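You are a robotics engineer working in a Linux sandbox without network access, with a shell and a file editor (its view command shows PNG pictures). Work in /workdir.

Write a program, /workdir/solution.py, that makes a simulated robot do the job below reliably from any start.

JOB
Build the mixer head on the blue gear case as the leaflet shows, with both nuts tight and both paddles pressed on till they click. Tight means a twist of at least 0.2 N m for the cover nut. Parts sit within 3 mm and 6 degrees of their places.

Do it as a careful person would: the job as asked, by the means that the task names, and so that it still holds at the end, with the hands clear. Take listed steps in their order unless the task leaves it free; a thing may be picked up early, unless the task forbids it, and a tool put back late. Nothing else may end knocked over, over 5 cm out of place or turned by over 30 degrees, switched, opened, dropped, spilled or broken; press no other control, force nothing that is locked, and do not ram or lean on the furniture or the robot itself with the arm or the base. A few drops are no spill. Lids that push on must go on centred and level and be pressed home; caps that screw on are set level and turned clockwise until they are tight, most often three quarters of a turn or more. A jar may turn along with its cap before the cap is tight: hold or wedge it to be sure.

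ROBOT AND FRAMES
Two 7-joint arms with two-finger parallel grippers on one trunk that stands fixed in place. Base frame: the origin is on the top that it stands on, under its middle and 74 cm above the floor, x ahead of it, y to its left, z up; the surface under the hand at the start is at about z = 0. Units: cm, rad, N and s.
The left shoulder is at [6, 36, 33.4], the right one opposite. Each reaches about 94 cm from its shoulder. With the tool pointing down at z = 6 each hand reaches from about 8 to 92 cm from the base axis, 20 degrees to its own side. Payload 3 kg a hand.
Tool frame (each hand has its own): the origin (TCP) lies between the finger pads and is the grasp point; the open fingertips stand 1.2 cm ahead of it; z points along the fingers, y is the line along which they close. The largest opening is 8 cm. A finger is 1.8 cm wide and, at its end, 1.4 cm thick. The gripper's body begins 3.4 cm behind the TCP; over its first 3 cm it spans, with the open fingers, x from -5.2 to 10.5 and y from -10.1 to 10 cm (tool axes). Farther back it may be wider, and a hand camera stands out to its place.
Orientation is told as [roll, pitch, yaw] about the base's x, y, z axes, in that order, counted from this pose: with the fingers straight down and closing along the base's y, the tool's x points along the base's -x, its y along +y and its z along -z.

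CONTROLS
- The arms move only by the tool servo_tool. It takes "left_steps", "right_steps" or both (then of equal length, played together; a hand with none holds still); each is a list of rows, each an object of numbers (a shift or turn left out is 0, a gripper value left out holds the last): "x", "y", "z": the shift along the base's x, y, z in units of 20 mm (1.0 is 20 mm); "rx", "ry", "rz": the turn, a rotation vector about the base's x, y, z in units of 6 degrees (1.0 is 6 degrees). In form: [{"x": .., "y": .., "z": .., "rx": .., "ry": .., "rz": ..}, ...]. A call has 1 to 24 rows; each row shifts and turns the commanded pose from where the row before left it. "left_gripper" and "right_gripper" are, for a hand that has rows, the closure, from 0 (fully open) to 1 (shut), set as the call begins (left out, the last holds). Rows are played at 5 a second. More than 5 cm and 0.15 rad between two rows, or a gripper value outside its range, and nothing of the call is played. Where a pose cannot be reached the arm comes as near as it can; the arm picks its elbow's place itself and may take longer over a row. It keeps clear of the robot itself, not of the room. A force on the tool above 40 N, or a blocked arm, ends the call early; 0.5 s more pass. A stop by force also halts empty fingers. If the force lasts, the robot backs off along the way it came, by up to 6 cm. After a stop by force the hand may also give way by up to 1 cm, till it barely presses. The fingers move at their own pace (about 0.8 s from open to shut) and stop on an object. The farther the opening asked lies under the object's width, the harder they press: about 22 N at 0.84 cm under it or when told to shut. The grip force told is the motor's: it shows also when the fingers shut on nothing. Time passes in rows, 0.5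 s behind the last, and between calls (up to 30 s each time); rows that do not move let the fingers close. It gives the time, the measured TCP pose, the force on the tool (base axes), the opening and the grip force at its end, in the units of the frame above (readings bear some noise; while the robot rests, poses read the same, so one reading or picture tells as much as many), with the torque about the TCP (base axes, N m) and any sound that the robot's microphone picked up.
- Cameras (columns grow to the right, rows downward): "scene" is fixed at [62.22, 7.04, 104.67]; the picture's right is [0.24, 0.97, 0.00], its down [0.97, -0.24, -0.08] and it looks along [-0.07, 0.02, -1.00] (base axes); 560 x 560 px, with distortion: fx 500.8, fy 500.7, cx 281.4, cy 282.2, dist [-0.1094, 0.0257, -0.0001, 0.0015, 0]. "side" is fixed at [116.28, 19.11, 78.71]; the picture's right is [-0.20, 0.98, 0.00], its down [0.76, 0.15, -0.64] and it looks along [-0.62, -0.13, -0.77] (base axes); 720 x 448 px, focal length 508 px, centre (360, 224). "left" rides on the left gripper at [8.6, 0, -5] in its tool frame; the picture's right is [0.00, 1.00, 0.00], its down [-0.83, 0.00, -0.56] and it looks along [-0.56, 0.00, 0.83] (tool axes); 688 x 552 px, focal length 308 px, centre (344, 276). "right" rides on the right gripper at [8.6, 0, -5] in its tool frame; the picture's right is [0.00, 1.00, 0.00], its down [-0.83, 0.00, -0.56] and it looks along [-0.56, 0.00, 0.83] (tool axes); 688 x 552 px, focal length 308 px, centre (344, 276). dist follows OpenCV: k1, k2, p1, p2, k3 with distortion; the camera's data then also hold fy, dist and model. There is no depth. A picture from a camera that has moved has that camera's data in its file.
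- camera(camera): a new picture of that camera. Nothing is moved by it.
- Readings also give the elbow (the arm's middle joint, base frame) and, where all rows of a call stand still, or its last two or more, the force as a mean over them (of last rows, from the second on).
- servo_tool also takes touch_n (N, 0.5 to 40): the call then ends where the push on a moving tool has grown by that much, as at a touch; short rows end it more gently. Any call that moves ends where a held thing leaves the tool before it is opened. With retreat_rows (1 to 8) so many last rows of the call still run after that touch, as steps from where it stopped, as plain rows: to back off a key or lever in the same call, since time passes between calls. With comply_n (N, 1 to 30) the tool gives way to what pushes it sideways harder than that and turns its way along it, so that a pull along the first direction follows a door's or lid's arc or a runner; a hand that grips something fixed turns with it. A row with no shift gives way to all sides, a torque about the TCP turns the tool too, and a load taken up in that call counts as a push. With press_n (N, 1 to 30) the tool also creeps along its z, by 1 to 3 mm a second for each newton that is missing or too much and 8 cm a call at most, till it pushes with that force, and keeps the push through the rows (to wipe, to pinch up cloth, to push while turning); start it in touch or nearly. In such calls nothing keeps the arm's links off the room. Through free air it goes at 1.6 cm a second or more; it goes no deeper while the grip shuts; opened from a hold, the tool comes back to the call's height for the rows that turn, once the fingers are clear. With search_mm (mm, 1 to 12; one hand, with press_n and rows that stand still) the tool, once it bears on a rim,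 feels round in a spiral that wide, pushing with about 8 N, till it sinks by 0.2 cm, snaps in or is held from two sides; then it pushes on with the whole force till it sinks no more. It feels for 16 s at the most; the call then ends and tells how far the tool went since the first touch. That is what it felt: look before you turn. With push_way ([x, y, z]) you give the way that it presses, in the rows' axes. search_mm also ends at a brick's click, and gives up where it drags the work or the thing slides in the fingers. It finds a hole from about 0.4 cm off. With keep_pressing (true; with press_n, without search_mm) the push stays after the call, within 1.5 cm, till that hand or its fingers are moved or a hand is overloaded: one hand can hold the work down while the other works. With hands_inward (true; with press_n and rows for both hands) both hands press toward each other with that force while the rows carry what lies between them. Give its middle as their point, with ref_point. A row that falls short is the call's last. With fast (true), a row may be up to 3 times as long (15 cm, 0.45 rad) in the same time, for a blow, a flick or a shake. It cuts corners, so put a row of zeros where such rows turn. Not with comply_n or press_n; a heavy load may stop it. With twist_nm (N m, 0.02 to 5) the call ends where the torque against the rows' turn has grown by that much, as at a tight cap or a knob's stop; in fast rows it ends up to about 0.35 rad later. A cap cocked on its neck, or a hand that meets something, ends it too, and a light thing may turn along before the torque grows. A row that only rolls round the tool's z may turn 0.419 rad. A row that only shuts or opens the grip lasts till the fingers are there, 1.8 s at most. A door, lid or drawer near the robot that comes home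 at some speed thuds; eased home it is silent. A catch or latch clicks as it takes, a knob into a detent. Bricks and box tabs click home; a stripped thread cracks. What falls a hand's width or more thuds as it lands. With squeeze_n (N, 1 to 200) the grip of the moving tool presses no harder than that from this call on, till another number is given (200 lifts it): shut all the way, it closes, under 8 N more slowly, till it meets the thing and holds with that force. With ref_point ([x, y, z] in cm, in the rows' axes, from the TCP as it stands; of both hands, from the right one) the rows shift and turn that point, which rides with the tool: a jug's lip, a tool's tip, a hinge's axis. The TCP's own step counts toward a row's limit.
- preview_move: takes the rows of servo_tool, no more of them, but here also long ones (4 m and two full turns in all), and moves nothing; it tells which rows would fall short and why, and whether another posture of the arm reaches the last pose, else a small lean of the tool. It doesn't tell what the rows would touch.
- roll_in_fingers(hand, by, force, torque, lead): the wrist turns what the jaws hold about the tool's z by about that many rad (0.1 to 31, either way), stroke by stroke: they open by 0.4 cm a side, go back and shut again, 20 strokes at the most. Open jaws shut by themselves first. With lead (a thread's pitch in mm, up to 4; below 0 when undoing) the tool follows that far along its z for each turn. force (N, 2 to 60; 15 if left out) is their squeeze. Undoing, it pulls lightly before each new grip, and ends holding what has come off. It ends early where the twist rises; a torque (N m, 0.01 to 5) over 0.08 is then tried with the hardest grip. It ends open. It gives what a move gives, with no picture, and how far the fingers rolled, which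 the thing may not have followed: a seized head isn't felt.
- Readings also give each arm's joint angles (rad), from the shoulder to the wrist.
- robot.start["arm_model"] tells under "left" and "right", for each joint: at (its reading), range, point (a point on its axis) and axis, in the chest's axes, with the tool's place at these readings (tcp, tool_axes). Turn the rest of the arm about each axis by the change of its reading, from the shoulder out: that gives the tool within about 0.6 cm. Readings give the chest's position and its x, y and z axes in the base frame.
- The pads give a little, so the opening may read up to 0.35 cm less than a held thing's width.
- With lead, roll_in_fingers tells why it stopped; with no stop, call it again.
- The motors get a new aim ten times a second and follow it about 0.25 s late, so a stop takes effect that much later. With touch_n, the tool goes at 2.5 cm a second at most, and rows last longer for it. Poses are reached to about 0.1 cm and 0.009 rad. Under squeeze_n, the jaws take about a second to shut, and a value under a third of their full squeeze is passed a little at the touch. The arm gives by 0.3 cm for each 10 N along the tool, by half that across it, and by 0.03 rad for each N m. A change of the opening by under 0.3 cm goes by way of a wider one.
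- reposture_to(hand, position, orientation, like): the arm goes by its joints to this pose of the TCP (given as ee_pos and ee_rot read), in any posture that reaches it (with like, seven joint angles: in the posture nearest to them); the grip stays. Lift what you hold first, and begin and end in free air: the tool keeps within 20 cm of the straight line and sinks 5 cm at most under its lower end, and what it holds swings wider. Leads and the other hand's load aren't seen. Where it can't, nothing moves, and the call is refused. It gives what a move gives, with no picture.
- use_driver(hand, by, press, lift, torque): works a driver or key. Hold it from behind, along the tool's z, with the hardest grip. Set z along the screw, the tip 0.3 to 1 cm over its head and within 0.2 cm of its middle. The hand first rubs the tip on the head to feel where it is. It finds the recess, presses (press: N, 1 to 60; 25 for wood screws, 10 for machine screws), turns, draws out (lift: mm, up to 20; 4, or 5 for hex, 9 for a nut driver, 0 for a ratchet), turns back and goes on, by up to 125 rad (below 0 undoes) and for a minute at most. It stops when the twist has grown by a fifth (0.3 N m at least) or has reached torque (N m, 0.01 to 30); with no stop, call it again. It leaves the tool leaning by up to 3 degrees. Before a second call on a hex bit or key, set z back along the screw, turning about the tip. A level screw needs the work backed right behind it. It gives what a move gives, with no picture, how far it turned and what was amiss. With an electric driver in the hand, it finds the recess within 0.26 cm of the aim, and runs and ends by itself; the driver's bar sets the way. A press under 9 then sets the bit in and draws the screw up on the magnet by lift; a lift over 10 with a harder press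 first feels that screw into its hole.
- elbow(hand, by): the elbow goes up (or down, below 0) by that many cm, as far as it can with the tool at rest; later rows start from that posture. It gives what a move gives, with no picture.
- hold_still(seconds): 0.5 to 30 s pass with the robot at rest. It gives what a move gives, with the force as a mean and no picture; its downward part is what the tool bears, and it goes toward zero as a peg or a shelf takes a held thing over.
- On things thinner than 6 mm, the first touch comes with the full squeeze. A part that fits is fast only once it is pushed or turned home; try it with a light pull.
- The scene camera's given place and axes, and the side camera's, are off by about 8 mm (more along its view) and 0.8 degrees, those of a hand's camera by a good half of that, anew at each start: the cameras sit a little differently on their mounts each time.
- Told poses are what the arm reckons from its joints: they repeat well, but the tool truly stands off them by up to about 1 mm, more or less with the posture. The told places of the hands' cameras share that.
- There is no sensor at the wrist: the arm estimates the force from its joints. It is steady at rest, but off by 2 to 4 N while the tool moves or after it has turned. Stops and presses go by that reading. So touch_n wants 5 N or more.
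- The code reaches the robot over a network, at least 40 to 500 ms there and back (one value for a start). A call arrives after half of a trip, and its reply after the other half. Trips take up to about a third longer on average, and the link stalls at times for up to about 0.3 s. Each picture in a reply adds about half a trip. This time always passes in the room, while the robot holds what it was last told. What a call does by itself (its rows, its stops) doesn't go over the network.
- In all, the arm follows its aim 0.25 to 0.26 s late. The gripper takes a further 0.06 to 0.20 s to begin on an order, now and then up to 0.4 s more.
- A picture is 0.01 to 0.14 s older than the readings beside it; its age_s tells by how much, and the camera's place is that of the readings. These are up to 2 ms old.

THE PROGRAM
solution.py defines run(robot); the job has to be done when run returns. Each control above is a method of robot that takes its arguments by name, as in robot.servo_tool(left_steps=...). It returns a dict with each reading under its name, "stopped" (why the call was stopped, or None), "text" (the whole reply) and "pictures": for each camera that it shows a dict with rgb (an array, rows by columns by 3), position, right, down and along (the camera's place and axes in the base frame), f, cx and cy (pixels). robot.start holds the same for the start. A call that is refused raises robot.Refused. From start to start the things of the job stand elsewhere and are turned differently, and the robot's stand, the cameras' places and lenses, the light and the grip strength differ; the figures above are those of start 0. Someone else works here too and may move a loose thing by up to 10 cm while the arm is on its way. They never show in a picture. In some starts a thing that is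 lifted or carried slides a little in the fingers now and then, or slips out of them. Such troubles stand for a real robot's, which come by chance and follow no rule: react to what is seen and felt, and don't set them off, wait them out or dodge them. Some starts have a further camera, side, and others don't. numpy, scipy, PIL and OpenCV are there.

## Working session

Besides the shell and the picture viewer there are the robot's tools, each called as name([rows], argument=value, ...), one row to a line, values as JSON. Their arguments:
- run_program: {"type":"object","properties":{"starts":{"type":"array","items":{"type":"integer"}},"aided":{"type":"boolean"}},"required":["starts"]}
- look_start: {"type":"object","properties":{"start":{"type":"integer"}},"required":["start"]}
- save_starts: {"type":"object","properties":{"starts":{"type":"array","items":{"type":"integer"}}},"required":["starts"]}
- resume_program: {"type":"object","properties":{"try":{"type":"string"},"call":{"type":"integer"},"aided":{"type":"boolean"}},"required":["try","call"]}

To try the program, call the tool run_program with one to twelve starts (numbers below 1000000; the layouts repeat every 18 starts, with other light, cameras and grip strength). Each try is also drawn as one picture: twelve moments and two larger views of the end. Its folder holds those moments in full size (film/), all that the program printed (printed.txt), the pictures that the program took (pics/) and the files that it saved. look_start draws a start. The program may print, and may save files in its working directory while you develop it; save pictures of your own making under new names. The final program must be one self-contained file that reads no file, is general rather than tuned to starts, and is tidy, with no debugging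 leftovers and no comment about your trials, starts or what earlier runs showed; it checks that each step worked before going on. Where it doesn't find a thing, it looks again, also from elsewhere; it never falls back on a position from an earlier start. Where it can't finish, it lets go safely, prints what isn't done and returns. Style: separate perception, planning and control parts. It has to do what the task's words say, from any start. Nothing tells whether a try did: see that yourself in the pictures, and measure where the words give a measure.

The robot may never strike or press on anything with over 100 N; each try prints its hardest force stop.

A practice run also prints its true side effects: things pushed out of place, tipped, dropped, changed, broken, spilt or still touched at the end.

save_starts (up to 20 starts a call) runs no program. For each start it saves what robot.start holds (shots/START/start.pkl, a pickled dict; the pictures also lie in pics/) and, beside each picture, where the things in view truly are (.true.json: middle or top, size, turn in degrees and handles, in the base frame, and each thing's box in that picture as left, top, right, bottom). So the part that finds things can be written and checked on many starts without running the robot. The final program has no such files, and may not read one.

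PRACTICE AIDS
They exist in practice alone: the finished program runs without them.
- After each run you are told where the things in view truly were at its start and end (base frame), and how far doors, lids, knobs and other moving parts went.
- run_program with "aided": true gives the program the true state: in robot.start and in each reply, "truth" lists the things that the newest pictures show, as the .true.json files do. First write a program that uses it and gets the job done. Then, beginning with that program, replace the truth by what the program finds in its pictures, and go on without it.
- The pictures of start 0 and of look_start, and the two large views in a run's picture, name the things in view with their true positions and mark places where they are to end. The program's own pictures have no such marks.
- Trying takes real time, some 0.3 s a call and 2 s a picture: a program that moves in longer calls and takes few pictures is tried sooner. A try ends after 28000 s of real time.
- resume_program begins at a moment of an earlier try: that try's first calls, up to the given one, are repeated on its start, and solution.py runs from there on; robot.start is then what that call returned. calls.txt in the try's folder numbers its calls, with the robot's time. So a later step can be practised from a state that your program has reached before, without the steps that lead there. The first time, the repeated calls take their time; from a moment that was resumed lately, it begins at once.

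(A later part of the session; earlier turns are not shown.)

```bash
cd /workdir && wc -l src/*.py && cat src/00_head.py src/10_geometry.py src/20_models.py src/25_kinds.py
```

```text
    16 src/00_head.py
   263 src/10_geometry.py
   114 src/20_models.py
    72 src/25_kinds.py
   200 src/30_edges.py
   109 src/35_search.py
   163 src/40_finder.py
    68 src/45_track.py
    94 src/50_chain.py
   154 src/55_routes.py
   178 src/60_grasps.py
   178 src/70_control.py
   150 src/80_bench.py
   197 src/85_handling.py
   252 src/90_assembly.py
  2208 total
"""Builds the mixer head on the blue gear case, in the order of the leaflet.

The file has five parts: geometry and part models, perception, planning, control, and the job itself.
Lengths are in cm, angles in rad, forces in N. A pose is a 4 x 4 matrix in the base frame unless said otherwise.
"""
import itertools
from contextlib import suppress
from dataclasses import dataclass, field, replace
from functools import cached_property, lru_cache

import cv2
import numpy as np
from scipy.optimize import least_squares
from scipy.spatial import cKDTree
from scipy.spatial.transform import Rotation


# ======================================================================================================================
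# Geometry
# ======================================================================================================================

X, Y, Z = np.eye(3)
TURN = 2 * np.pi


def norm(v):
    return np.sqrt(np.einsum("...i,...i", v, v))


def unit(v):
    v = np.asarray(v, float)
    return v / np.maximum(norm(v), 1e-12)[..., None]


def wrap(angle, period=TURN):
    return (angle + period / 2) % period - period / 2


def rotation(vector):
    vector = np.asarray(vector, float)
    if vector.ndim == 1:
        return cv2.Rodrigues(vector)[0]
    return Rotation.from_rotvec(vector.reshape(-1, 3)).as_matrix().reshape(*vector.shape, 3)


def rotation_vector(matrix):
    return Rotation.from_matrix(matrix[..., :3, :3]).as_rotvec()


def make_pose(position=(0, 0, 0), axes=np.eye(3)):
    pose = np.zeros(np.broadcast_shapes(np.shape(position)[:-1], np.shape(axes)[:-2]) + (4, 4))
    pose[..., :3, :3], pose[..., :3, 3], pose[..., 3, 3] = axes, position, 1
    return pose


def upright(x, y, z=0.0, yaw=0.0):
    return make_pose((x, y, z), rotation(yaw * Z))


def inverse(pose):
    return make_pose(-pose[:3, :3].T @ pose[:3, 3], pose[:3, :3].T)


def apply(pose, points):
    """Points as the pose places them; with a stack of poses, one set of points for each."""
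    origin = pose[:3, 3] if pose.ndim == 2 else pose[..., None, :3, 3]
    return np.asarray(points, float) @ np.swapaxes(pose[..., :3, :3], -1, -2) + origin


def moved(pose, shift=(0, 0, 0), turn=(0, 0, 0), about=None):
    """The pose turned about a point (its own origin if none is given) and then shifted."""
    about = pose[:3, 3] if about is None else np.asarray(about, float)
    turning = rotation(turn)
    return make_pose(about + turning @ (pose[:3, 3] - about) + shift, turning @ pose[:3, :3])


def difference(start, end):
    """The shift and the rotation vector that lead from one pose to the other."""
    return end[:3, 3] - start[:3, 3], rotation_vector(end[:3, :3] @ start[:3, :3].T)


def yaw_of(pose):
    return np.arctan2(pose[1, 0], pose[0, 0])


def tilt_of(pose):
    return np.arccos(np.clip(pose[2, 2], -1, 1))


def heading(angle):
    return np.stack([np.cos(angle), np.sin(angle), np.zeros_like(angle)], -1)


def grid(*axes):
    return np.stack(np.meshgrid(*axes, indexing="ij"), -1).reshape(-1, len(axes))


def either_way(limit, step):
    return np.arange(-round(limit / step), round(limit / step) + 1) * step


def along_line(a, b, spacing):
    count = max(1, int(norm(b - a) / spacing + 0.5))
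    return a + np.outer((np.arange(count) + 0.5) / count, b - a)


class Section:
    """A flat figure, bounded by closed loops, kept as a map of the distance from it (below zero inside)."""
    MARGIN = 1.0

    def __init__(self, loops):
        corners = np.vstack(loops)
        self.low, self.high = corners.min(0) - self.MARGIN, corners.max(0) + self.MARGIN
        self.cell = max(0.02, max(self.high - self.low) / 800)
        mask = np.zeros(((self.high - self.low) / self.cell + 2).astype(int)[::-1], np.uint8)
        cv2.fillPoly(mask, [np.round((loop - self.low) / self.cell).astype(np.int32) for loop in loops], 1)
        outside, inside = (cv2.distanceTransform(m, cv2.DIST_L2, 5) for m in (1 - mask, mask))
        self.map = self.cell * (outside - inside)

    def look_up(self, u, v):
        column = np.clip((u - self.low[0]) / self.cell + 0.5, 0, self.map.shape[1] - 1).astype(np.int32)
        row = np.clip((v - self.low[1]) / self.cell + 0.5, 0, self.map.shape[0] - 1).astype(np.int32)
        return self.map[row, column]

    def contains(self, u, v):
        return self.look_up(u, v) < -1.5 * self.cell

    def distance(self, u, v):
        beyond = np.hypot(u - np.clip(u, self.low[0], self.high[0]), v - np.clip(v, self.low[1], self.high[1]))
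        within = self.look_up(u, v)
        return np.where(beyond > 0, np.hypot(within, beyond), within)


class Lathe:
    """A closed (radius, height) profile, swept about an upright axis through `at`."""

    def __init__(self, profile, at=(0, 0)):
        self.profile = np.array(profile, float)
        self.at = np.array([*at, 0.0])
        radius, heights = self.profile[:, 0].max(), self.profile[:, 1]
        self.box = self.at + np.array([[-radius, -radius, heights.min()], [radius, radius, heights.max()]])

    @cached_property
    def section(self):
        return Section([self.profile - np.outer(self.profile[:, 0] == 0, (0.1, 0))])

    def radii(self, points):
        return np.hypot(points[..., 0] - self.at[0], points[..., 1] - self.at[1])

    def contains(self, points):
        return self.section.contains(self.radii(points), points[..., 2])

    def distance(self, points):
        return self.section.distance(self.radii(points), points[..., 2])

    def edges(self, eye, spacing):
        """Yields points and tangents of the circles at the profile's corners and of the outline seen from the eye."""
        for (r, z), (r_next, z_next) in zip(self.profile, np.roll(self.profile, -1, 0)):
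            if r == 0:
                continue
            angles = np.linspace(0, TURN, max(8, int(TURN * r / spacing)), endpoint=False)
            yield self.at + r * heading(angles) + z * Z, heading(angles + TURN / 4)
            if r_next == 0 or abs(z_next - z) < max(0.1, spacing / 2):
                continue
            x, y, height = eye - self.at
            cosine = (r + (r_next - r) * (height - z) / (z_next - z)) / max(np.hypot(x, y), 1e-6)
            for side in (-1, 1) if abs(cosine) < 1 else ():
                out = heading(np.arctan2(y, x) + side * np.arccos(cosine))
                a, b = self.at + r * out + z * Z, self.at + r_next * out + z_next * Z
                yield along_line(a, b, spacing), unit(b - a)


class Prism:
    """A flat figure drawn out between two levels. The columns of `axes` are its two axes and its normal."""

    def __init__(self, loops, low, high, axes=np.eye(3)):
        self.loops = [np.array(loop, float) for loop in loops]
        self.low, self.high, self.axes = low, high, np.array(axes, float)
        corners = np.vstack(self.loops)
        self.box = np.sort(np.array([[*corners.min(0), low], [*corners.max(0), high]]) @ self.axes.T, 0)

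    @cached_property
    def section(self):
        return Section(self.loops)

    def contains(self, points):
        u, v, level = np.moveaxis(points @ self.axes, -1, 0)
        return (level > self.low + 0.02) & (level < self.high - 0.02) & self.section.contains(u, v)

    def distance(self, points):
        u, v, level = np.moveaxis(points @ self.axes, -1, 0)
        aside, above = self.section.distance(u, v), np.maximum(self.low - level, level - self.high)
        return np.where((aside > 0) & (above > 0), np.hypot(aside, above), np.maximum(aside, above))

    def edges(self, eye, spacing):
        """Yields points and tangents of both end faces, of the sharp corners and of the outline seen from the eye."""
        for loop in self.loops:
            sides = np.roll(loop, -1, 0) - loop
            ways, ends = unit(sides), np.cumsum(norm(sides))
            steps = along_line(np.zeros(1), ends[-1:], spacing)[:, 0]
            side = np.searchsorted(ends, steps)
            flat = loop[side] + sides[side] - ways[side] * (ends[side] - steps)[:, None]
            for level in (self.low, self.high):
                yield flat @ self.axes.T[:2] + level * self.axes[:, 2], ways[side] @ self.axes.T[:2]
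            sight = (eye @ self.axes)[:2] - loop
            facing = ways[:, 0] * sight[:, 1] > ways[:, 1] * sight[:, 0]
            sharp = np.sum(ways * np.roll(ways, 1, 0), 1) < 0.3
            levels = along_line(self.low * self.axes[:, 2], self.high * self.axes[:, 2], spacing)
            corners = loop[sharp | (facing != np.roll(facing, 1))] @ self.axes.T[:2]
            yield (corners[:, None] + levels).reshape(-1, 3), self.axes[:, 2]


class Shape:
    """A rigid thing, made up of lathed and drawn-out solids."""

    def __init__(self, *solids):
        self.solids = solids
        self.box = np.array([np.min([s.box[0] for s in solids], 0), np.max([s.box[1] for s in solids], 0)])
        self.middle = self.box.mean(0)
        self.height = self.box[1, 2]
        self.span = norm(self.box[1] - self.middle)

    @cached_property
    def skin(self):
        """Points spread over the shape's edges and sides."""
        points = np.vstack([self.edges(100 * eye, 0.5)[0] for eye in (X, Y)])
        return points[np.unique(np.round(points / (0.25 + self.span / 10) * (1, 1, 3)), axis=0, return_index=True)[1]]

    @cached_property
    def flesh(self):
        """Points spread through the shape's inside."""
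        points = np.random.default_rng(0).uniform(*self.box, (3000, 3))
        return points[self.contains(points)][:150]

    def contains(self, points):
        return np.any([solid.contains(points) for solid in self.solids], 0)

    def distance(self, points):
        return np.min([solid.distance(points) for solid in self.solids], 0)

    def edges(self, eye, spacing):
        pieces = [piece for solid in self.solids for piece in solid.edges(eye, spacing)]
        return np.vstack([p for p, _ in pieces]), np.vstack([np.broadcast_to(t, p.shape) for p, t in pieces])

    def hides(self, points, eye):
        """For each point, whether this shape lies between it and the eye."""
        hidden = np.zeros(len(points), bool)
        rays = unit(eye - points) + 1e-9
        for solid in self.solids:
            crossings = (solid.box[:, None] - points) / rays
            enter = np.maximum(crossings.min(0).max(1), 0.05)
            leave = np.minimum(crossings.max(0).min(1), norm(eye - points))
            hit = np.flatnonzero((leave > enter) & ~hidden)
            if len(hit):
                lengths = leave[hit] - enter[hit]
                steps = np.linspace(0.03, 1, int(np.clip(lengths.max() / 0.12, 6, 40))) ** 1.5
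                depths = enter[hit, None] + lengths[:, None] * steps
                hidden[hit] = solid.contains(points[hit, None] + depths[..., None] * rays[hit, None]).any(1)
        return hidden

    def visible_edges(self, eye, spacing):
        points, tangents = self.edges(eye, spacing)
        seen = ~self.hides(points, eye)
        return points[seen], tangents[seen]


def rectangle(x0, y0, x1, y1, rounding=0.0):
    centres = [(x1 - rounding, y1 - rounding), (x0 + rounding, y1 - rounding),
               (x0 + rounding, y0 + rounding), (x1 - rounding, y0 + rounding)]
    arc = np.linspace(0, TURN / 4, 5 if rounding else 1)
    return np.vstack([centre + rounding * heading(arc + i * TURN / 4)[:, :2] for i, centre in enumerate(centres)])


def toothed(count, flank):
    """The outline of a gear with a tooth on its x axis. The flank lists (radius, half width) from root to tip."""
    flank = np.array(flank)
    tooth = np.vstack([flank * (1, -1), flank[::-1]])
    return np.vstack([tooth @ rotation(i * TURN / count * Z)[:2, :2].T for i in range(count)])


# ======================================================================================================================
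# Models of the parts and of the robot. A part's origin is the middle of its foot; its z axis points up when it is fitted.
# ======================================================================================================================

TEETH = 16
PITCH = 0.125
PINS = [(3.2, 0.0), (-3.2, 0.0)]
STUDS = [(0.0, 4.4), (0.0, -4.4)]


def disc(x, y, radius):
    return np.array([x, y]) + radius * heading(np.linspace(0, TURN, 96, endpoint=False))[:, :2]


def post(radius, low, high, chamfer=0.0, at=(0, 0)):
    shoulder = [(radius, high - chamfer)] if chamfer else []
    return Lathe([(0, low), (radius, low), *shoulder, (radius - chamfer, high), (0, high)], at)


def tube(inner, outer, low, high):
    return Lathe([(inner, low), (outer, low), (outer, high), (inner, high)])


def block(x0, x1, y0, y1, z0, z1):
    return Prism([rectangle(x0, y0, x1, y1)], z0, z1)


def gear_wheel(height):
    return Prism([toothed(TEETH, [(1.36, 0.146), (1.58, 0.138), (1.76, 0.042)])], 0, height)


CASE = Shape(
    Lathe([(0, 2), (6.58, 2), (6.58, 4.2), (5.92, 4.2), (5.89, 5), (5.5, 5), (5.5, 4.2), (5.5, 3), (0, 3)]),
    *[post(0.4, 3, 4.4, 0.08, at) for at in PINS], *[post(0.4, 3, 6.8, 0.1, at) for at in STUDS],
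    block(-0.41, 0.41, -0.41, 0.41, 3.28, 4.88), post(1.09, 3, 3.28))
PLATE = Shape(block(-7.97, 7.97, -7.46, 7.46, 0, 0.76),
              *[post(0.63, 0.76, 1.36, at=at) for at in itertools.product((-6.8, 6.8), (-6.3, 6.3))])
PLATED_CASE = Shape(*CASE.solids, *PLATE.solids)
HOLDER = Shape(block(-3, 3, -6.5, 6.5, 0, 1.2), *[post(0.75, 1.2, 2.4, at=(0, y)) for y in (-3.5, 3.5)])
BUSH = Shape(Lathe([(0.43, 0), (1.07, 0), (1.07, 0.32), (0.68, 0.32), (0.68, 1.51), (0.43, 1.51)]))
SUN = Shape(gear_wheel(1.25), post(0.9, 1.25, 3.7, 0.15))
PLANET = Shape(gear_wheel(1.3), post(1.1, 1.3, 1.54), post(0.8, 1.54, 5.5, 0.15))
RING = Shape(Lathe([(5.98, 0), (6.59, 0), (6.59, 0.79), (6.13, 0.79), (5.98, 0.65)]))
COVER = Shape(
    Prism([disc(0, 0, 6.58), disc(0, 0, 0.96), *[disc(*at, 1.0) for at in PINS], *[disc(*at, 0.6) for at in STUDS]],
          0, 0.84),
    *[Lathe([(0.86, 0.1), (1.05, 0.1), (1.0, 0.84), (0.86, 0.69)], at) for at in PINS],
    *[Lathe([(0.46, 0.1), (0.65, 0.1), (0.6, 0.84), (0.46, 0.69)], at) for at in STUDS], tube(0.96, 1.38, 0.84, 2.24))
NUT = Shape(tube(0.44, 1.17, 0.64, 1.8), tube(0.44, 0.85, 0, 0.64))
SEAL = Shape(Lathe([(0.82, 0.15), (0.95, 0), (1.15, 0), (1.25, 0.12), (1.25, 0.9), (0.82, 0.88)]))
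PADDLE = Shape(post(1.13, 0, 2.24, 0.11),
               Prism([rectangle(-2.29, 2.24, 2.29, 7.22, 0.53), rectangle(-1.6, 2.87, 1.6, 6.46, 0.38)], -0.29, 0.29,
                     np.column_stack([X, Z, Y])))

BOARD = Shape(Prism([[(-9.65, 0), (5.75, 26.5), (5.9, 26.4), (-9.45, 0)]], -21, 21, np.column_stack([Y, Z, X])))
LEAFLET = Shape(Prism([[(-9.65, 0), (5.8, 26.6), (9.65, 0)]], -21, 21, np.column_stack([Y, Z, X])))

TRUNK = Shape(post(5.1, 0, 5.5), post(3.7, 5.5, 8.3), block(-13, 7, -3, 3, 8.3, 10.6), post(2.0, 10.6, 70, at=(-1, 0)))
ARM_STAND = Shape(Lathe([(0, 0), (7.6, 0), (6.2, 14), (6.2, 20), (11, 26), (11, 38), (0, 41)]),
                  Prism([[(4, 6.5), (0, 9.5), (-15.5, 7), (-15.5, -7), (0, -9.5), (4, -6.5)]], 0, 2),
                  block(-13, 0, -6.8, 6.8, 0, 14))
FINGER_TIP = 1.2
FINGER_HALF_WIDTH = 0.9
FULL_OPENING = 8.0
CAMERA = np.array([8.6, 0, -5])


def balls(radius, xs, ys, zs):
    return grid(xs, ys, zs, [radius])


def finger_balls(opening):
    """Balls (x, y, z, radius in the tool frame) that fill both fingers."""
    finger = np.vstack([balls(0.35, (-0.6, 0, 0.6), (0.35, 1.1), (0.85, 0.3, -0.3, -0.9)),
                        balls(0.6, (-0.4, 0.4), (0.6, 1.4), (-1.5,)), balls(0.7, (-0.4, 0.4), (0.7, 1.9), (-2.2, -3))])
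    finger[:, 1] += opening / 2
    return np.vstack([finger, finger * (1, -1, 1, 1)])


HAND_BALLS = np.vstack([
    balls(1.3, (-1.1, 0, 1.1), np.linspace(-9, 9, 15), (-4.6,)), balls(2.9, (0,), np.linspace(-7.5, 7.5, 7), (-8,)),
    balls(1.3, (-4.1,), (-0.6, 0.6), (-5.9, -7.6)), balls(2.3, (9.2,), (0,), (-6.7,)), balls(1.3, (4, 6.3), (0,), (-8.7,)),
    balls(3.0, (0,), (6,), (-13.5,)), balls(4.7, (0,), (0,), (-14, -17.5, -21, -25))])


@lru_cache
def fingers(opening):
    """Both fingers as a shape in the tool frame."""
    side = np.array([(0, 1.15), (1.5, 1.15), (1.6, -0.8), (2.7, -2.2), (2.7, -4.5), (0, -4.5)]) + (opening / 2, 0)
    return Shape(*[Prism([side * (sign, 1)], -0.95, 0.95, np.column_stack([Y, Z, X])) for sign in (1, -1)])


@dataclass(eq=False)
class Thing:
    """A shape at a pose. The arms keep `berth` more distance from it than from other things."""
    shape: Shape
    pose: np.ndarray
    berth: float = 0.0

    @property
    def middle(self):
        return apply(self.pose, self.shape.middle)

    def distance(self, points):
        return self.shape.distance(apply(inverse(self.pose), points))

    def hides(self, points, eye):
        rays, offset = unit(points - eye), self.middle - eye
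        hidden = offset @ offset - (rays @ offset) ** 2 < self.shape.span ** 2
        if hidden.any():
            to_shape = inverse(self.pose)
            hidden[hidden] = self.shape.hides(apply(to_shape, points[hidden]), apply(to_shape, eye))
        return hidden


@dataclass(frozen=True)
class Grip:
    """A way to hold a part. The fingers close level, `width` apart, about a point `offset` from the part's axis."""
    width: float
    tip: float                      # height of the fingertips over the part's foot
    spins: tuple = ()               # turns of the closing line from the part's y axis; any, if none is listed
    offset: float = 0.0
    for_fitting: bool = True
    askew: float = 0.0              # the opening needed on top, if the part first has to turn flat between the fingers


@dataclass(frozen=True, eq=False)
class Kind:
    """A sort of part: how it looks, how it is held and where on the case it belongs."""
    name: str
    shape: Shape
    hues: tuple                     # how much red and blue outweigh green, against the table's grey
    lightness: tuple = (-3, 3)      # its range, as a logarithm against the table's
    period: float = 0.0             # the turn after which it looks the same again; 0 if it is round
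    tumbles: tuple = ()             # tilts at which it can come to rest, other than upright
    teeter: float = 0.1             # the tilt from which it surely tips back onto its foot
    grips: tuple = ()
    seats: tuple = ()
    short: float = 0.0              # how far above its seat the hand can bring it straight down
    entry: float = 0.0              # how far above its seat it first meets what it goes on


@dataclass(eq=False)
class Part(Thing):
    """One part. While a hand holds it by `grip`, its pose is told in the tool frame."""
    kind: Kind = None
    grip: Grip = None
    fitted: bool = False


def seats(places, height, yaw=0.0):
    return tuple(upright(*place, height, yaw) for place in places)


TOOTH = TURN / TEETH
MIDDLE = [(0.0, 0.0)]
ACROSS, ALONG = (0, np.pi), (TURN / 4, -TURN / 4)
ASKEW = tuple(side + turn for side in ACROSS for turn in (-0.6, -0.3, 0.3, 0.6))

BUSHES = Kind("bronze bush", BUSH, (0.42, -0.68), tumbles=(1.89, np.pi), teeter=0.65,
              grips=(Grip(1.36, 0.45),), seats=seats(PINS, 3.0), entry=1.4)
SUN_GEAR = Kind("sun gear", SUN, (0.03, 0.04), (-3, -0.7), TOOTH, tumbles=(1.93,), teeter=0.65,
                grips=(Grip(1.8, 1.5),), seats=seats(MIDDLE, 3.3), entry=1.6)
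PLANETS = Kind("planet gear", PLANET, (0.04, 0), (-0.8, 3), TOOTH, tumbles=(1.8,), teeter=0.5,
               grips=(Grip(1.6, 2.2), Grip(1.6, 3.6)), seats=seats(PINS, 3.3, TOOTH / 2), entry=1.25)
SEALING_RING = Kind("sealing ring", RING, (0.08, -0.05), teeter=0.2,
                    grips=(Grip(0.6, 0.25, offset=6.285),), seats=seats(MIDDLE, 4.2), entry=0.8, short=0.55)
GEAR_COVER = Kind("gear cover", COVER, (0.06, 0), period=np.pi, teeter=0.2,
                  grips=(Grip(2.8, 1.0),), seats=seats(MIDDLE, 5.0), entry=3.8)
NUTS = Kind("cover nut", NUT, (0.24, -0.77), tumbles=(TURN / 4, np.pi), teeter=0.5,
            grips=(Grip(2.3, 0.7),), seats=seats(STUDS, 5.84), entry=0.96, short=0.7)
SEALS = Kind("shaft seal", SEAL, (0.6, -0.19), tumbles=(TURN / 4,), teeter=0.8,
             grips=(Grip(2.45, 0.15),), seats=seats(PINS, 5.84), entry=2.96)
PADDLES = Kind("mixing paddle", PADDLE, (0.03, -0.05), period=np.pi, tumbles=(1.73,),
               grips=(Grip(0.58, 5.7, ACROSS), Grip(4.58, 4.3, ALONG, for_fitting=False),
                      Grip(0.58, 5.7, ASKEW, for_fitting=False, askew=2.0), Grip(2.26, 0.0, for_fitting=False)),
               seats=seats(PINS, 7.2, TOOTH / 2), entry=1.6)
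PADDLE_HOLDER = Kind("paddle holder", HOLDER, (-0.3, -0.18), period=np.pi)
STEPS = (BUSHES, SUN_GEAR, PLANETS, SEALING_RING, GEAR_COVER, NUTS, SEALS, PADDLES)


def resting(shape, point, tilt, yaw):
    """The pose of the shape with its middle over the point and its lowest edge level with it."""
    axes = rotation(yaw * Z) @ rotation(tilt * X)
    return make_pose(point - axes @ shape.middle * (1, 1, 0) - (shape.skin @ axes[2]).min() * Z, axes)
```

```bash
cd /workdir && cat src/30_edges.py src/35_search.py
```

```text
# ======================================================================================================================
# Perception
# ======================================================================================================================

@dataclass
class Outline:
    """The visible edges of a shape in one view: points and tangents on the shape, pixels and normals in the picture."""
    points: np.ndarray
    tangents: np.ndarray
    pixels: np.ndarray
    normals: np.ndarray


class View:
    """A picture, freed of distortion, with the pose of its camera."""
    DIRECTIONS = 8

    def __init__(self, picture):
        self.rgb = np.ascontiguousarray(picture["rgb"][..., :3])
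        self.focal = np.array([picture["f"], picture.get("fy", picture["f"])], float)
        self.centre = np.array([picture["cx"], picture["cy"]]) - 0.5
        self.size = np.array(self.rgb.shape[1::-1])
        if np.any(picture.get("dist", 0)):
            matrix = np.array([[self.focal[0], 0, self.centre[0]], [0, self.focal[1], self.centre[1]], [0, 0, 1]])
            self.rgb = cv2.undistort(self.rgb, matrix, np.asarray(picture["dist"], float))
        axes = np.column_stack([picture["right"], picture["down"], picture["along"]])
        self.told = self.pose = make_pose(picture["position"], Rotation.from_matrix(axes).as_matrix())
        self.covered = np.zeros(self.rgb.shape[:2], bool)
        self.screens = []
        self.tool = None

    @property
    def eye(self):
        return self.pose[:3, 3]

    @lru_cache(5)
    def tones(self):
        """The colours on a scale on which edges in the dark count about as much as edges in the light."""
        return cv2.GaussianBlur(20 * np.sqrt(self.rgb.astype(np.float32) + 8), (0, 0), 0.6)

    @cached_property
    def blurred(self):
        return cv2.GaussianBlur(self.rgb, (0, 0), 0.8)

    @cached_property
    def table_colour(self):
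        pixels = self.project(grid(np.arange(5, 90, 1.5), np.arange(-25, 25, 1.5), [0]))
        samples = self.blurred[self.index(pixels[self.shows(pixels)])] + 6.0
        samples = samples[np.ptp(np.log(samples), axis=1) < 0.3]
        return np.median(samples if len(samples) > 20 else self.blurred.reshape(-1, 3) + 6.0, 0)

    def colours(self, index):
        """How much red and blue outweigh green, and the lightness: logarithms, counted from those of the table."""
        logs = np.log((self.blurred[index] + 6.0) / self.table_colour)
        return logs @ np.array([[1, 0, 1 / 3], [-1, -1, 1 / 3], [0, 1, 1 / 3]])

    def busy(self):
        """From 0 where the picture is plain to 1 on clear edges."""
        return np.clip(self.responses(0).max(0).astype(np.float32) / 100 - 1.3, 0, 1)

    def gradients(self):
        return [cv2.Sobel(self.tones(), cv2.CV_32F, dx, 1 - dx, scale=1 / 8) for dx in (1, 0)]

    @cached_property
    def faint(self):
        """The contrast of an edge that just stands out from the grain."""
        across, down = (g[::3, ::3] for g in self.gradients())
        return max(2.0, 2.8 * float(np.percentile(np.sqrt(np.mean(across ** 2 + down ** 2, -1)), 40)))

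    @lru_cache(14)
    def responses(self, slack):
        """For each edge direction, a map from 0 to 255 of how clearly such an edge passes within `slack` pixels."""
        if slack:
            kernel = cv2.getStructuringElement(cv2.MORPH_ELLIPSE, (2 * slack + 1,) * 2)
            return np.array([cv2.dilate(layer, kernel) for layer in self.responses(0)])
        across, down = self.gradients()
        mean = np.full((1, 3), 1 / 3, np.float32)
        xx, xy, yy = (cv2.transform(m, mean) for m in (across * across, across * down, down * down))
        layers = np.zeros((self.DIRECTIONS, *xx.shape), np.uint8)
        for layer, (c, s, _) in zip(layers, heading(np.arange(self.DIRECTIONS) * np.pi / self.DIRECTIONS).tolist()):
            energy = np.maximum(c * c * xx + 2 * c * s * xy + s * s * yy, 0)
            layer[:] = 255 * energy / (energy + 4 * np.maximum(xx + yy - energy, 0) + self.faint ** 2)
        return layers

    def direction(self, normals):
        return np.round(np.arctan2(normals[..., 1], normals[..., 0]) / np.pi * self.DIRECTIONS).astype(int) % self.DIRECTIONS

    def to_pixels(self, in_camera):
        return in_camera[..., :2] / np.maximum(in_camera[..., 2:], 0.1) * self.focal + self.centre

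    def project(self, points):
        return self.to_pixels(apply(inverse(self.pose), points))

    def on_level(self, pixels, height):
        """Where the rays through these pixels meet the level plane at that height."""
        flat = (np.asarray(pixels, float) - self.centre) / self.focal
        rays = flat @ self.pose[:3, :2].T + self.pose[:3, 2]
        return self.eye + rays * (height - self.eye[2]) / np.minimum(rays[..., 2:], -1e-3)

    def index(self, pixels):
        whole = np.clip(pixels + 0.5, 0, self.size - 1).astype(np.int32)
        return whole[..., 1], whole[..., 0]

    def cover(self, centres, radii):
        """Blanks out what these balls hide."""
        mask = self.covered.astype(np.uint8)
        for centre, radius in zip(apply(inverse(self.pose), centres), radii):
            if centre[2] > radius:
                cv2.circle(mask, self.to_pixels(centre).astype(int).tolist(), int(radius * self.focal[0] / centre[2]), 1, -1)
        self.covered = mask.astype(bool)

    def shows(self, pixels):
        return np.all((pixels > 2) & (pixels < self.size - 3), -1) & ~self.covered[self.index(pixels)]

    def sees(self, points, screens=()):
        seen = self.shows(self.project(points))
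        for screen in (*self.screens, *screens):
            seen[seen] = ~screen.hides(points[seen], self.eye)
        return seen

    def outline(self, shape, in_camera, spacing=2.0, screens=()):
        """The shape's edges, `spacing` pixels apart, as far as the screening things leave them in sight."""
        eye = inverse(in_camera)[:3, 3]
        points, tangents = shape.visible_edges(eye, spacing * norm(eye - shape.middle) / self.focal[0])
        pixels = self.to_pixels(apply(in_camera, points))
        seen = self.sees(apply(self.pose @ in_camera, points), screens)
        points, tangents, pixels = points[seen], tangents[seen], pixels[seen]
        ways = unit(self.to_pixels(apply(in_camera, points + 0.01 * tangents)) - pixels)
        return Outline(points, tangents, pixels, ways[:, ::-1] * (1, -1))

    def nearest_edges(self, outline, reach):
        """For each point of the outline, the offset along its normal of the likeliest edge, and how clear that is."""
        if not len(outline.pixels):
            return np.zeros(0), np.zeros(0)
        offsets = np.arange(-reach - 1, reach + 1.1, 0.5)
        taps = (outline.pixels[:, None, None] + offsets[:, None] * outline.normals[:, None, None]
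                + np.array([-1, 0, 1])[:, None, None] * (outline.normals[:, ::-1] * (1, -1))[:, None, None])
        samples = cv2.remap(self.tones(), taps.reshape(len(taps), -1, 2).astype(np.float32), None, cv2.INTER_LINEAR,
                            borderMode=cv2.BORDER_REPLICATE).reshape(*taps.shape[:3], 3)
        profile = samples.mean(1)
        across = np.mean((profile[:, 2:] - profile[:, :-2]) ** 2, -1)
        sideways = np.mean((samples[:, 2, 2:-2] - samples[:, 0, 2:-2]) ** 2, -1) / 4
        before, here, after = np.sqrt([across[:, :-2], across[:, 1:-1], across[:, 2:]])
        clear = ((here > before) & (here >= after)) * here ** 2 / (here ** 2 + 4 * sideways + self.faint ** 2)
        merit = clear * np.sqrt(here) * np.exp(-(offsets[2:-2] / reach) ** 2 * 1.5)
        best = np.arange(len(merit)), merit.argmax(1)
        bend = np.maximum(2 * here[best] - before[best] - after[best], 1e-6)
        return offsets[2:-2][best[1]] + np.clip(0.25 * (after[best] - before[best]) / bend, -0.5, 0.5), clear[best]


def adjust(terms, doubts, reaches, start=None):
    """Finds the parameters that lay model edges on picture edges.

    Each term is (view, shape, function from the parameters to the shape's pose in that camera, screens). The doubts
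    tell how far from zero each parameter is expected to lie; the reaches, how far edges are sought in each round.
    """
    doubts = np.asarray(doubts, float)
    free = np.flatnonzero(doubts)
    values = np.zeros(len(doubts)) if start is None else np.array(start, float)
    for reach in reaches:
        slopes, offsets, clarity = [], [], []
        for view, shape, pose_of, screens in terms:
            outline = view.outline(shape, pose_of(values), 2.0 if reach < 3 else 3.5, screens)
            found = view.nearest_edges(outline, reach)
            nudged = [view.to_pixels(apply(pose_of(values + 1e-5 * step), outline.points))
                      for step in np.eye(len(values))[free]]
            slopes.append(np.sum((np.array(nudged) - outline.pixels) * outline.normals, -1).T / 1e-5)
            offsets.append(found[0])
            clarity.append(found[1])
        slopes, offsets, clarity = np.vstack(slopes), np.concatenate(offsets), np.concatenate(clarity)
        step = np.zeros(len(free))
        for scale in (0.6 * reach, 0.4 * reach, 0.3 * reach, 0.3 * reach):
            weights = 0.2 * clarity ** 2 / (1 + ((offsets - slopes @ step) / scale) ** 2) ** 2
            step = np.linalg.solve((slopes.T * weights) @ slopes + np.diag(doubts[free] ** -2),
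                                   (slopes.T * weights) @ offsets - values[free] / doubts[free] ** 2)
        values[free] += step
    return values


def refine(shape, pose, views, doubts, reaches=(5, 3, 2, 1.5, 1.5), screens=(), frame=None):
    """Improves a pose by shifts along and turns about the axes of `frame` (the base's, at the shape, by default)."""
    frame = make_pose(pose[:3, 3]) if frame is None else frame
    in_frame = inverse(frame) @ pose

    def placer(before):
        return lambda values: before @ make_pose(values[:3], rotation(values[3:])) @ in_frame

    terms = [(view, shape, placer(inverse(view.pose) @ frame), screens) for view in views]
    return placer(frame)(adjust(terms, doubts, reaches))


def support(shape, pose, views, screens=()):
    """The share of the shape's visible edges that the pictures bear out."""
    shares = [np.zeros(1)]
    for view in views:
        offsets, clarity = view.nearest_edges(view.outline(shape, inverse(view.pose) @ pose, 2.0, screens), 1.5)
        shares.append(clarity * np.exp(-0.5 * offsets ** 2))
    return float(np.concatenate(shares).mean())



def search(shape, poses, shifts, views, slack, screens=()):
    """Of all poses at all shifts, the one whose edges meet the pictures' best, give or take `slack`, and its score."""
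    hits, counts = np.zeros((len(poses), len(shifts))), np.zeros((len(poses), 1))
    middle = apply(poses[0], shape.middle)
    for view in views:
        to_camera = inverse(view.pose)
        scale = view.focal[0] / norm(view.eye - middle)
        responses = view.responses(int(np.clip(slack * scale + 0.5, 0, 5)))
        offsets = (shifts @ view.pose[:3, :3]).T[..., None].astype(np.float32)
        samples = np.vstack([apply(pose, shape.flesh[:30]) for pose in poses])
        in_the_way = [screen for screen in screens if screen.hides(samples, view.eye).any()]
        for i, pose in enumerate(poses):
            outline = view.outline(shape, to_camera @ pose, max(2.5, shape.span * scale / 10), in_the_way)
            x, y, depth = apply(to_camera @ pose, outline.points).T[:, None].astype(np.float32) + offsets
            column, row = (np.clip(side / depth * float(focal) + float(centre + 0.5), 0, int(size) - 1).astype(np.int32)
                           for side, focal, centre, size in zip((x, y), view.focal, view.centre, view.size))
            hits[i] += responses[view.direction(outline.normals), row, column].sum(1) / 255
            counts[i] += len(outline.points)
    scores = hits / (counts + 10)
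    pose, shift = np.unravel_index(scores.argmax(), scores.shape)
    return moved(poses[pose], shifts[shift]), scores.max()


def best_match(shape, poses, radius, step, views, screens=()):
    """The best of the poses when each may shift level by up to `radius`, and its score."""
    shifts = grid(either_way(radius, step), either_way(radius, step), [0])
    return search(shape, poses, shifts[norm(shifts) <= radius + step / 2], views, step / 2, screens)


def find_blue(view):
    """Where the picture shows a blue patch as large as the case, or None."""
    xs, ys = np.arange(10, 95, 0.5), np.arange(-60, 60, 0.5)
    points = grid(xs, ys, [3.5])
    pixels = view.project(points)
    blue = np.clip((view.colours(view.index(pixels)) @ (-0.5, 1, 0) - 0.1) / 0.15, 0, 1) * view.shows(pixels)
    kernel = cv2.getStructuringElement(cv2.MORPH_ELLIPSE, (27, 27)).astype(float)
    filling = cv2.filter2D(blue.reshape(len(xs), len(ys)), -1, kernel / kernel.sum())
    return points[filling.argmax()] * (1, 1, 0) if filling.max() > 0.4 else None


def find_leaflet(view, case):
    """The pose of the printed board that faces the case, or None."""
    def on_board(across, up):
        return grid(across, up, [0]) @ np.array([[21, 0, 0], [0, 15.4, 26.5], [0, 0, 0]]) - 9.65 * Y

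    wide, high = np.linspace(-0.95, 0.95, 16), np.linspace(0.03, 0.97, 12)
    rims = [on_board(wide, [0]), on_board(wide, [1]), on_board([-1], high), on_board([1], high)]
    face = on_board(wide[1::2], high[1::2])
    red, blue, lightness = np.moveaxis(view.colours(...), -1, 0)
    paper = cv2.dilate(((red > blue + 0.12) & (lightness > 0)).astype(np.uint8), np.ones((7, 7), np.uint8))
    printed = cv2.dilate(view.busy(), np.ones((13, 13), np.uint8))
    responses = view.responses(4)
    best, found = 0.4, None
    for yaw in np.arange(0, TURN, 0.04):
        axes = rotation(yaw * Z)
        places = case + grid(np.arange(-30, 30, 1.2), np.arange(18, 50, 1.2), [0]) @ axes.T
        tallies = []
        for points in (*rims, face):
            pixels = view.project(places[:, None] + points @ axes.T)
            shown, index = view.shows(pixels), view.index(pixels)
            direction = view.direction((pixels[:, -1:] - pixels[:, :1])[..., ::-1] * (1, -1))
            marks = paper[index] * printed[index] if points is face else (responses[(direction, *index)] / 255) ** 2
            tallies.append(np.mean(np.where(shown, marks, 0.4), 1))
        scores = np.sqrt(np.mean(tallies[:4], 0) * tallies[4])
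        if scores.max() > best:
            best, found = scores.max(), make_pose(places[scores.argmax()], axes)
    return None if found is None else refine(BOARD, found, [view], [1, 1, 0, 0, 0, 0.05], (7, 5, 3))


def fit_case(pose, view):
    """The case as a camera sees it whose true place isn't known yet."""
    sight = apply(pose, CASE.middle) - view.eye
    poses = [moved(pose, share * sight) for share in np.arange(-0.08, 0.09, 0.01)]
    pose, _ = best_match(PLATED_CASE, poses, 1.2, 0.15, [view])
    fits = [refine(PLATED_CASE, moved(pose, share * sight), [view], [0.5, 0.5, 0.6, 0.01, 0.01, 0.04])
            for share in (-0.015, 0, 0.015)]
    return max(fits, key=lambda fit: support(PLATED_CASE, fit, [view]))


def find_case(near, view):
    """The pose of the case from one close picture, or None."""
    pose, _ = best_match(PLATED_CASE, [upright(*near[:2], 0, yaw) for yaw in np.arange(0, np.pi, 0.06)], 6, 0.4, [view])
    fits = [fit_case(pose @ upright(0, 0, 0, turn), view) for turn in (0, TURN / 4)]
    best = max(fits, key=lambda fit: support(PLATED_CASE, fit, [view]))
    return best if support(CASE, best, [view]) > 0.4 else None


def calibrate(views, case, mount_doubts, case_doubts):
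    """How a camera truly sits on its mount, and the pose of the case, from pictures of the case."""
    def mount_of(values):
        return make_pose(values[:3], rotation(values[3:6]))

    def case_of(values):
        return upright(*(case[:2, 3] + values[6:8]), 0, yaw_of(case) + values[8])

    def placer(view):
        return lambda values: inverse(view.told @ mount_of(values)) @ case_of(values)

    def misfits(shares):
        return np.r_[shares, np.ravel([apply(placer(view)(shares * doubts), CASE.skin) - apply(fit, CASE.skin)
                                       for view, fit in zip(views, fits)])]

    doubts = np.r_[mount_doubts, case_doubts]
    fits = [inverse(view.pose) @ fit_case(best_match(PLATED_CASE, [case], 5, 0.4, [view])[0], view) for view in views]
    rough = least_squares(misfits, np.zeros(9), loss="soft_l1").x * doubts
    values = adjust([(view, CASE, placer(view), ()) for view in views], doubts, (4, 3, 2, 1.5, 1.5, 1.5), rough)
    return mount_of(values), case_of(values)
```

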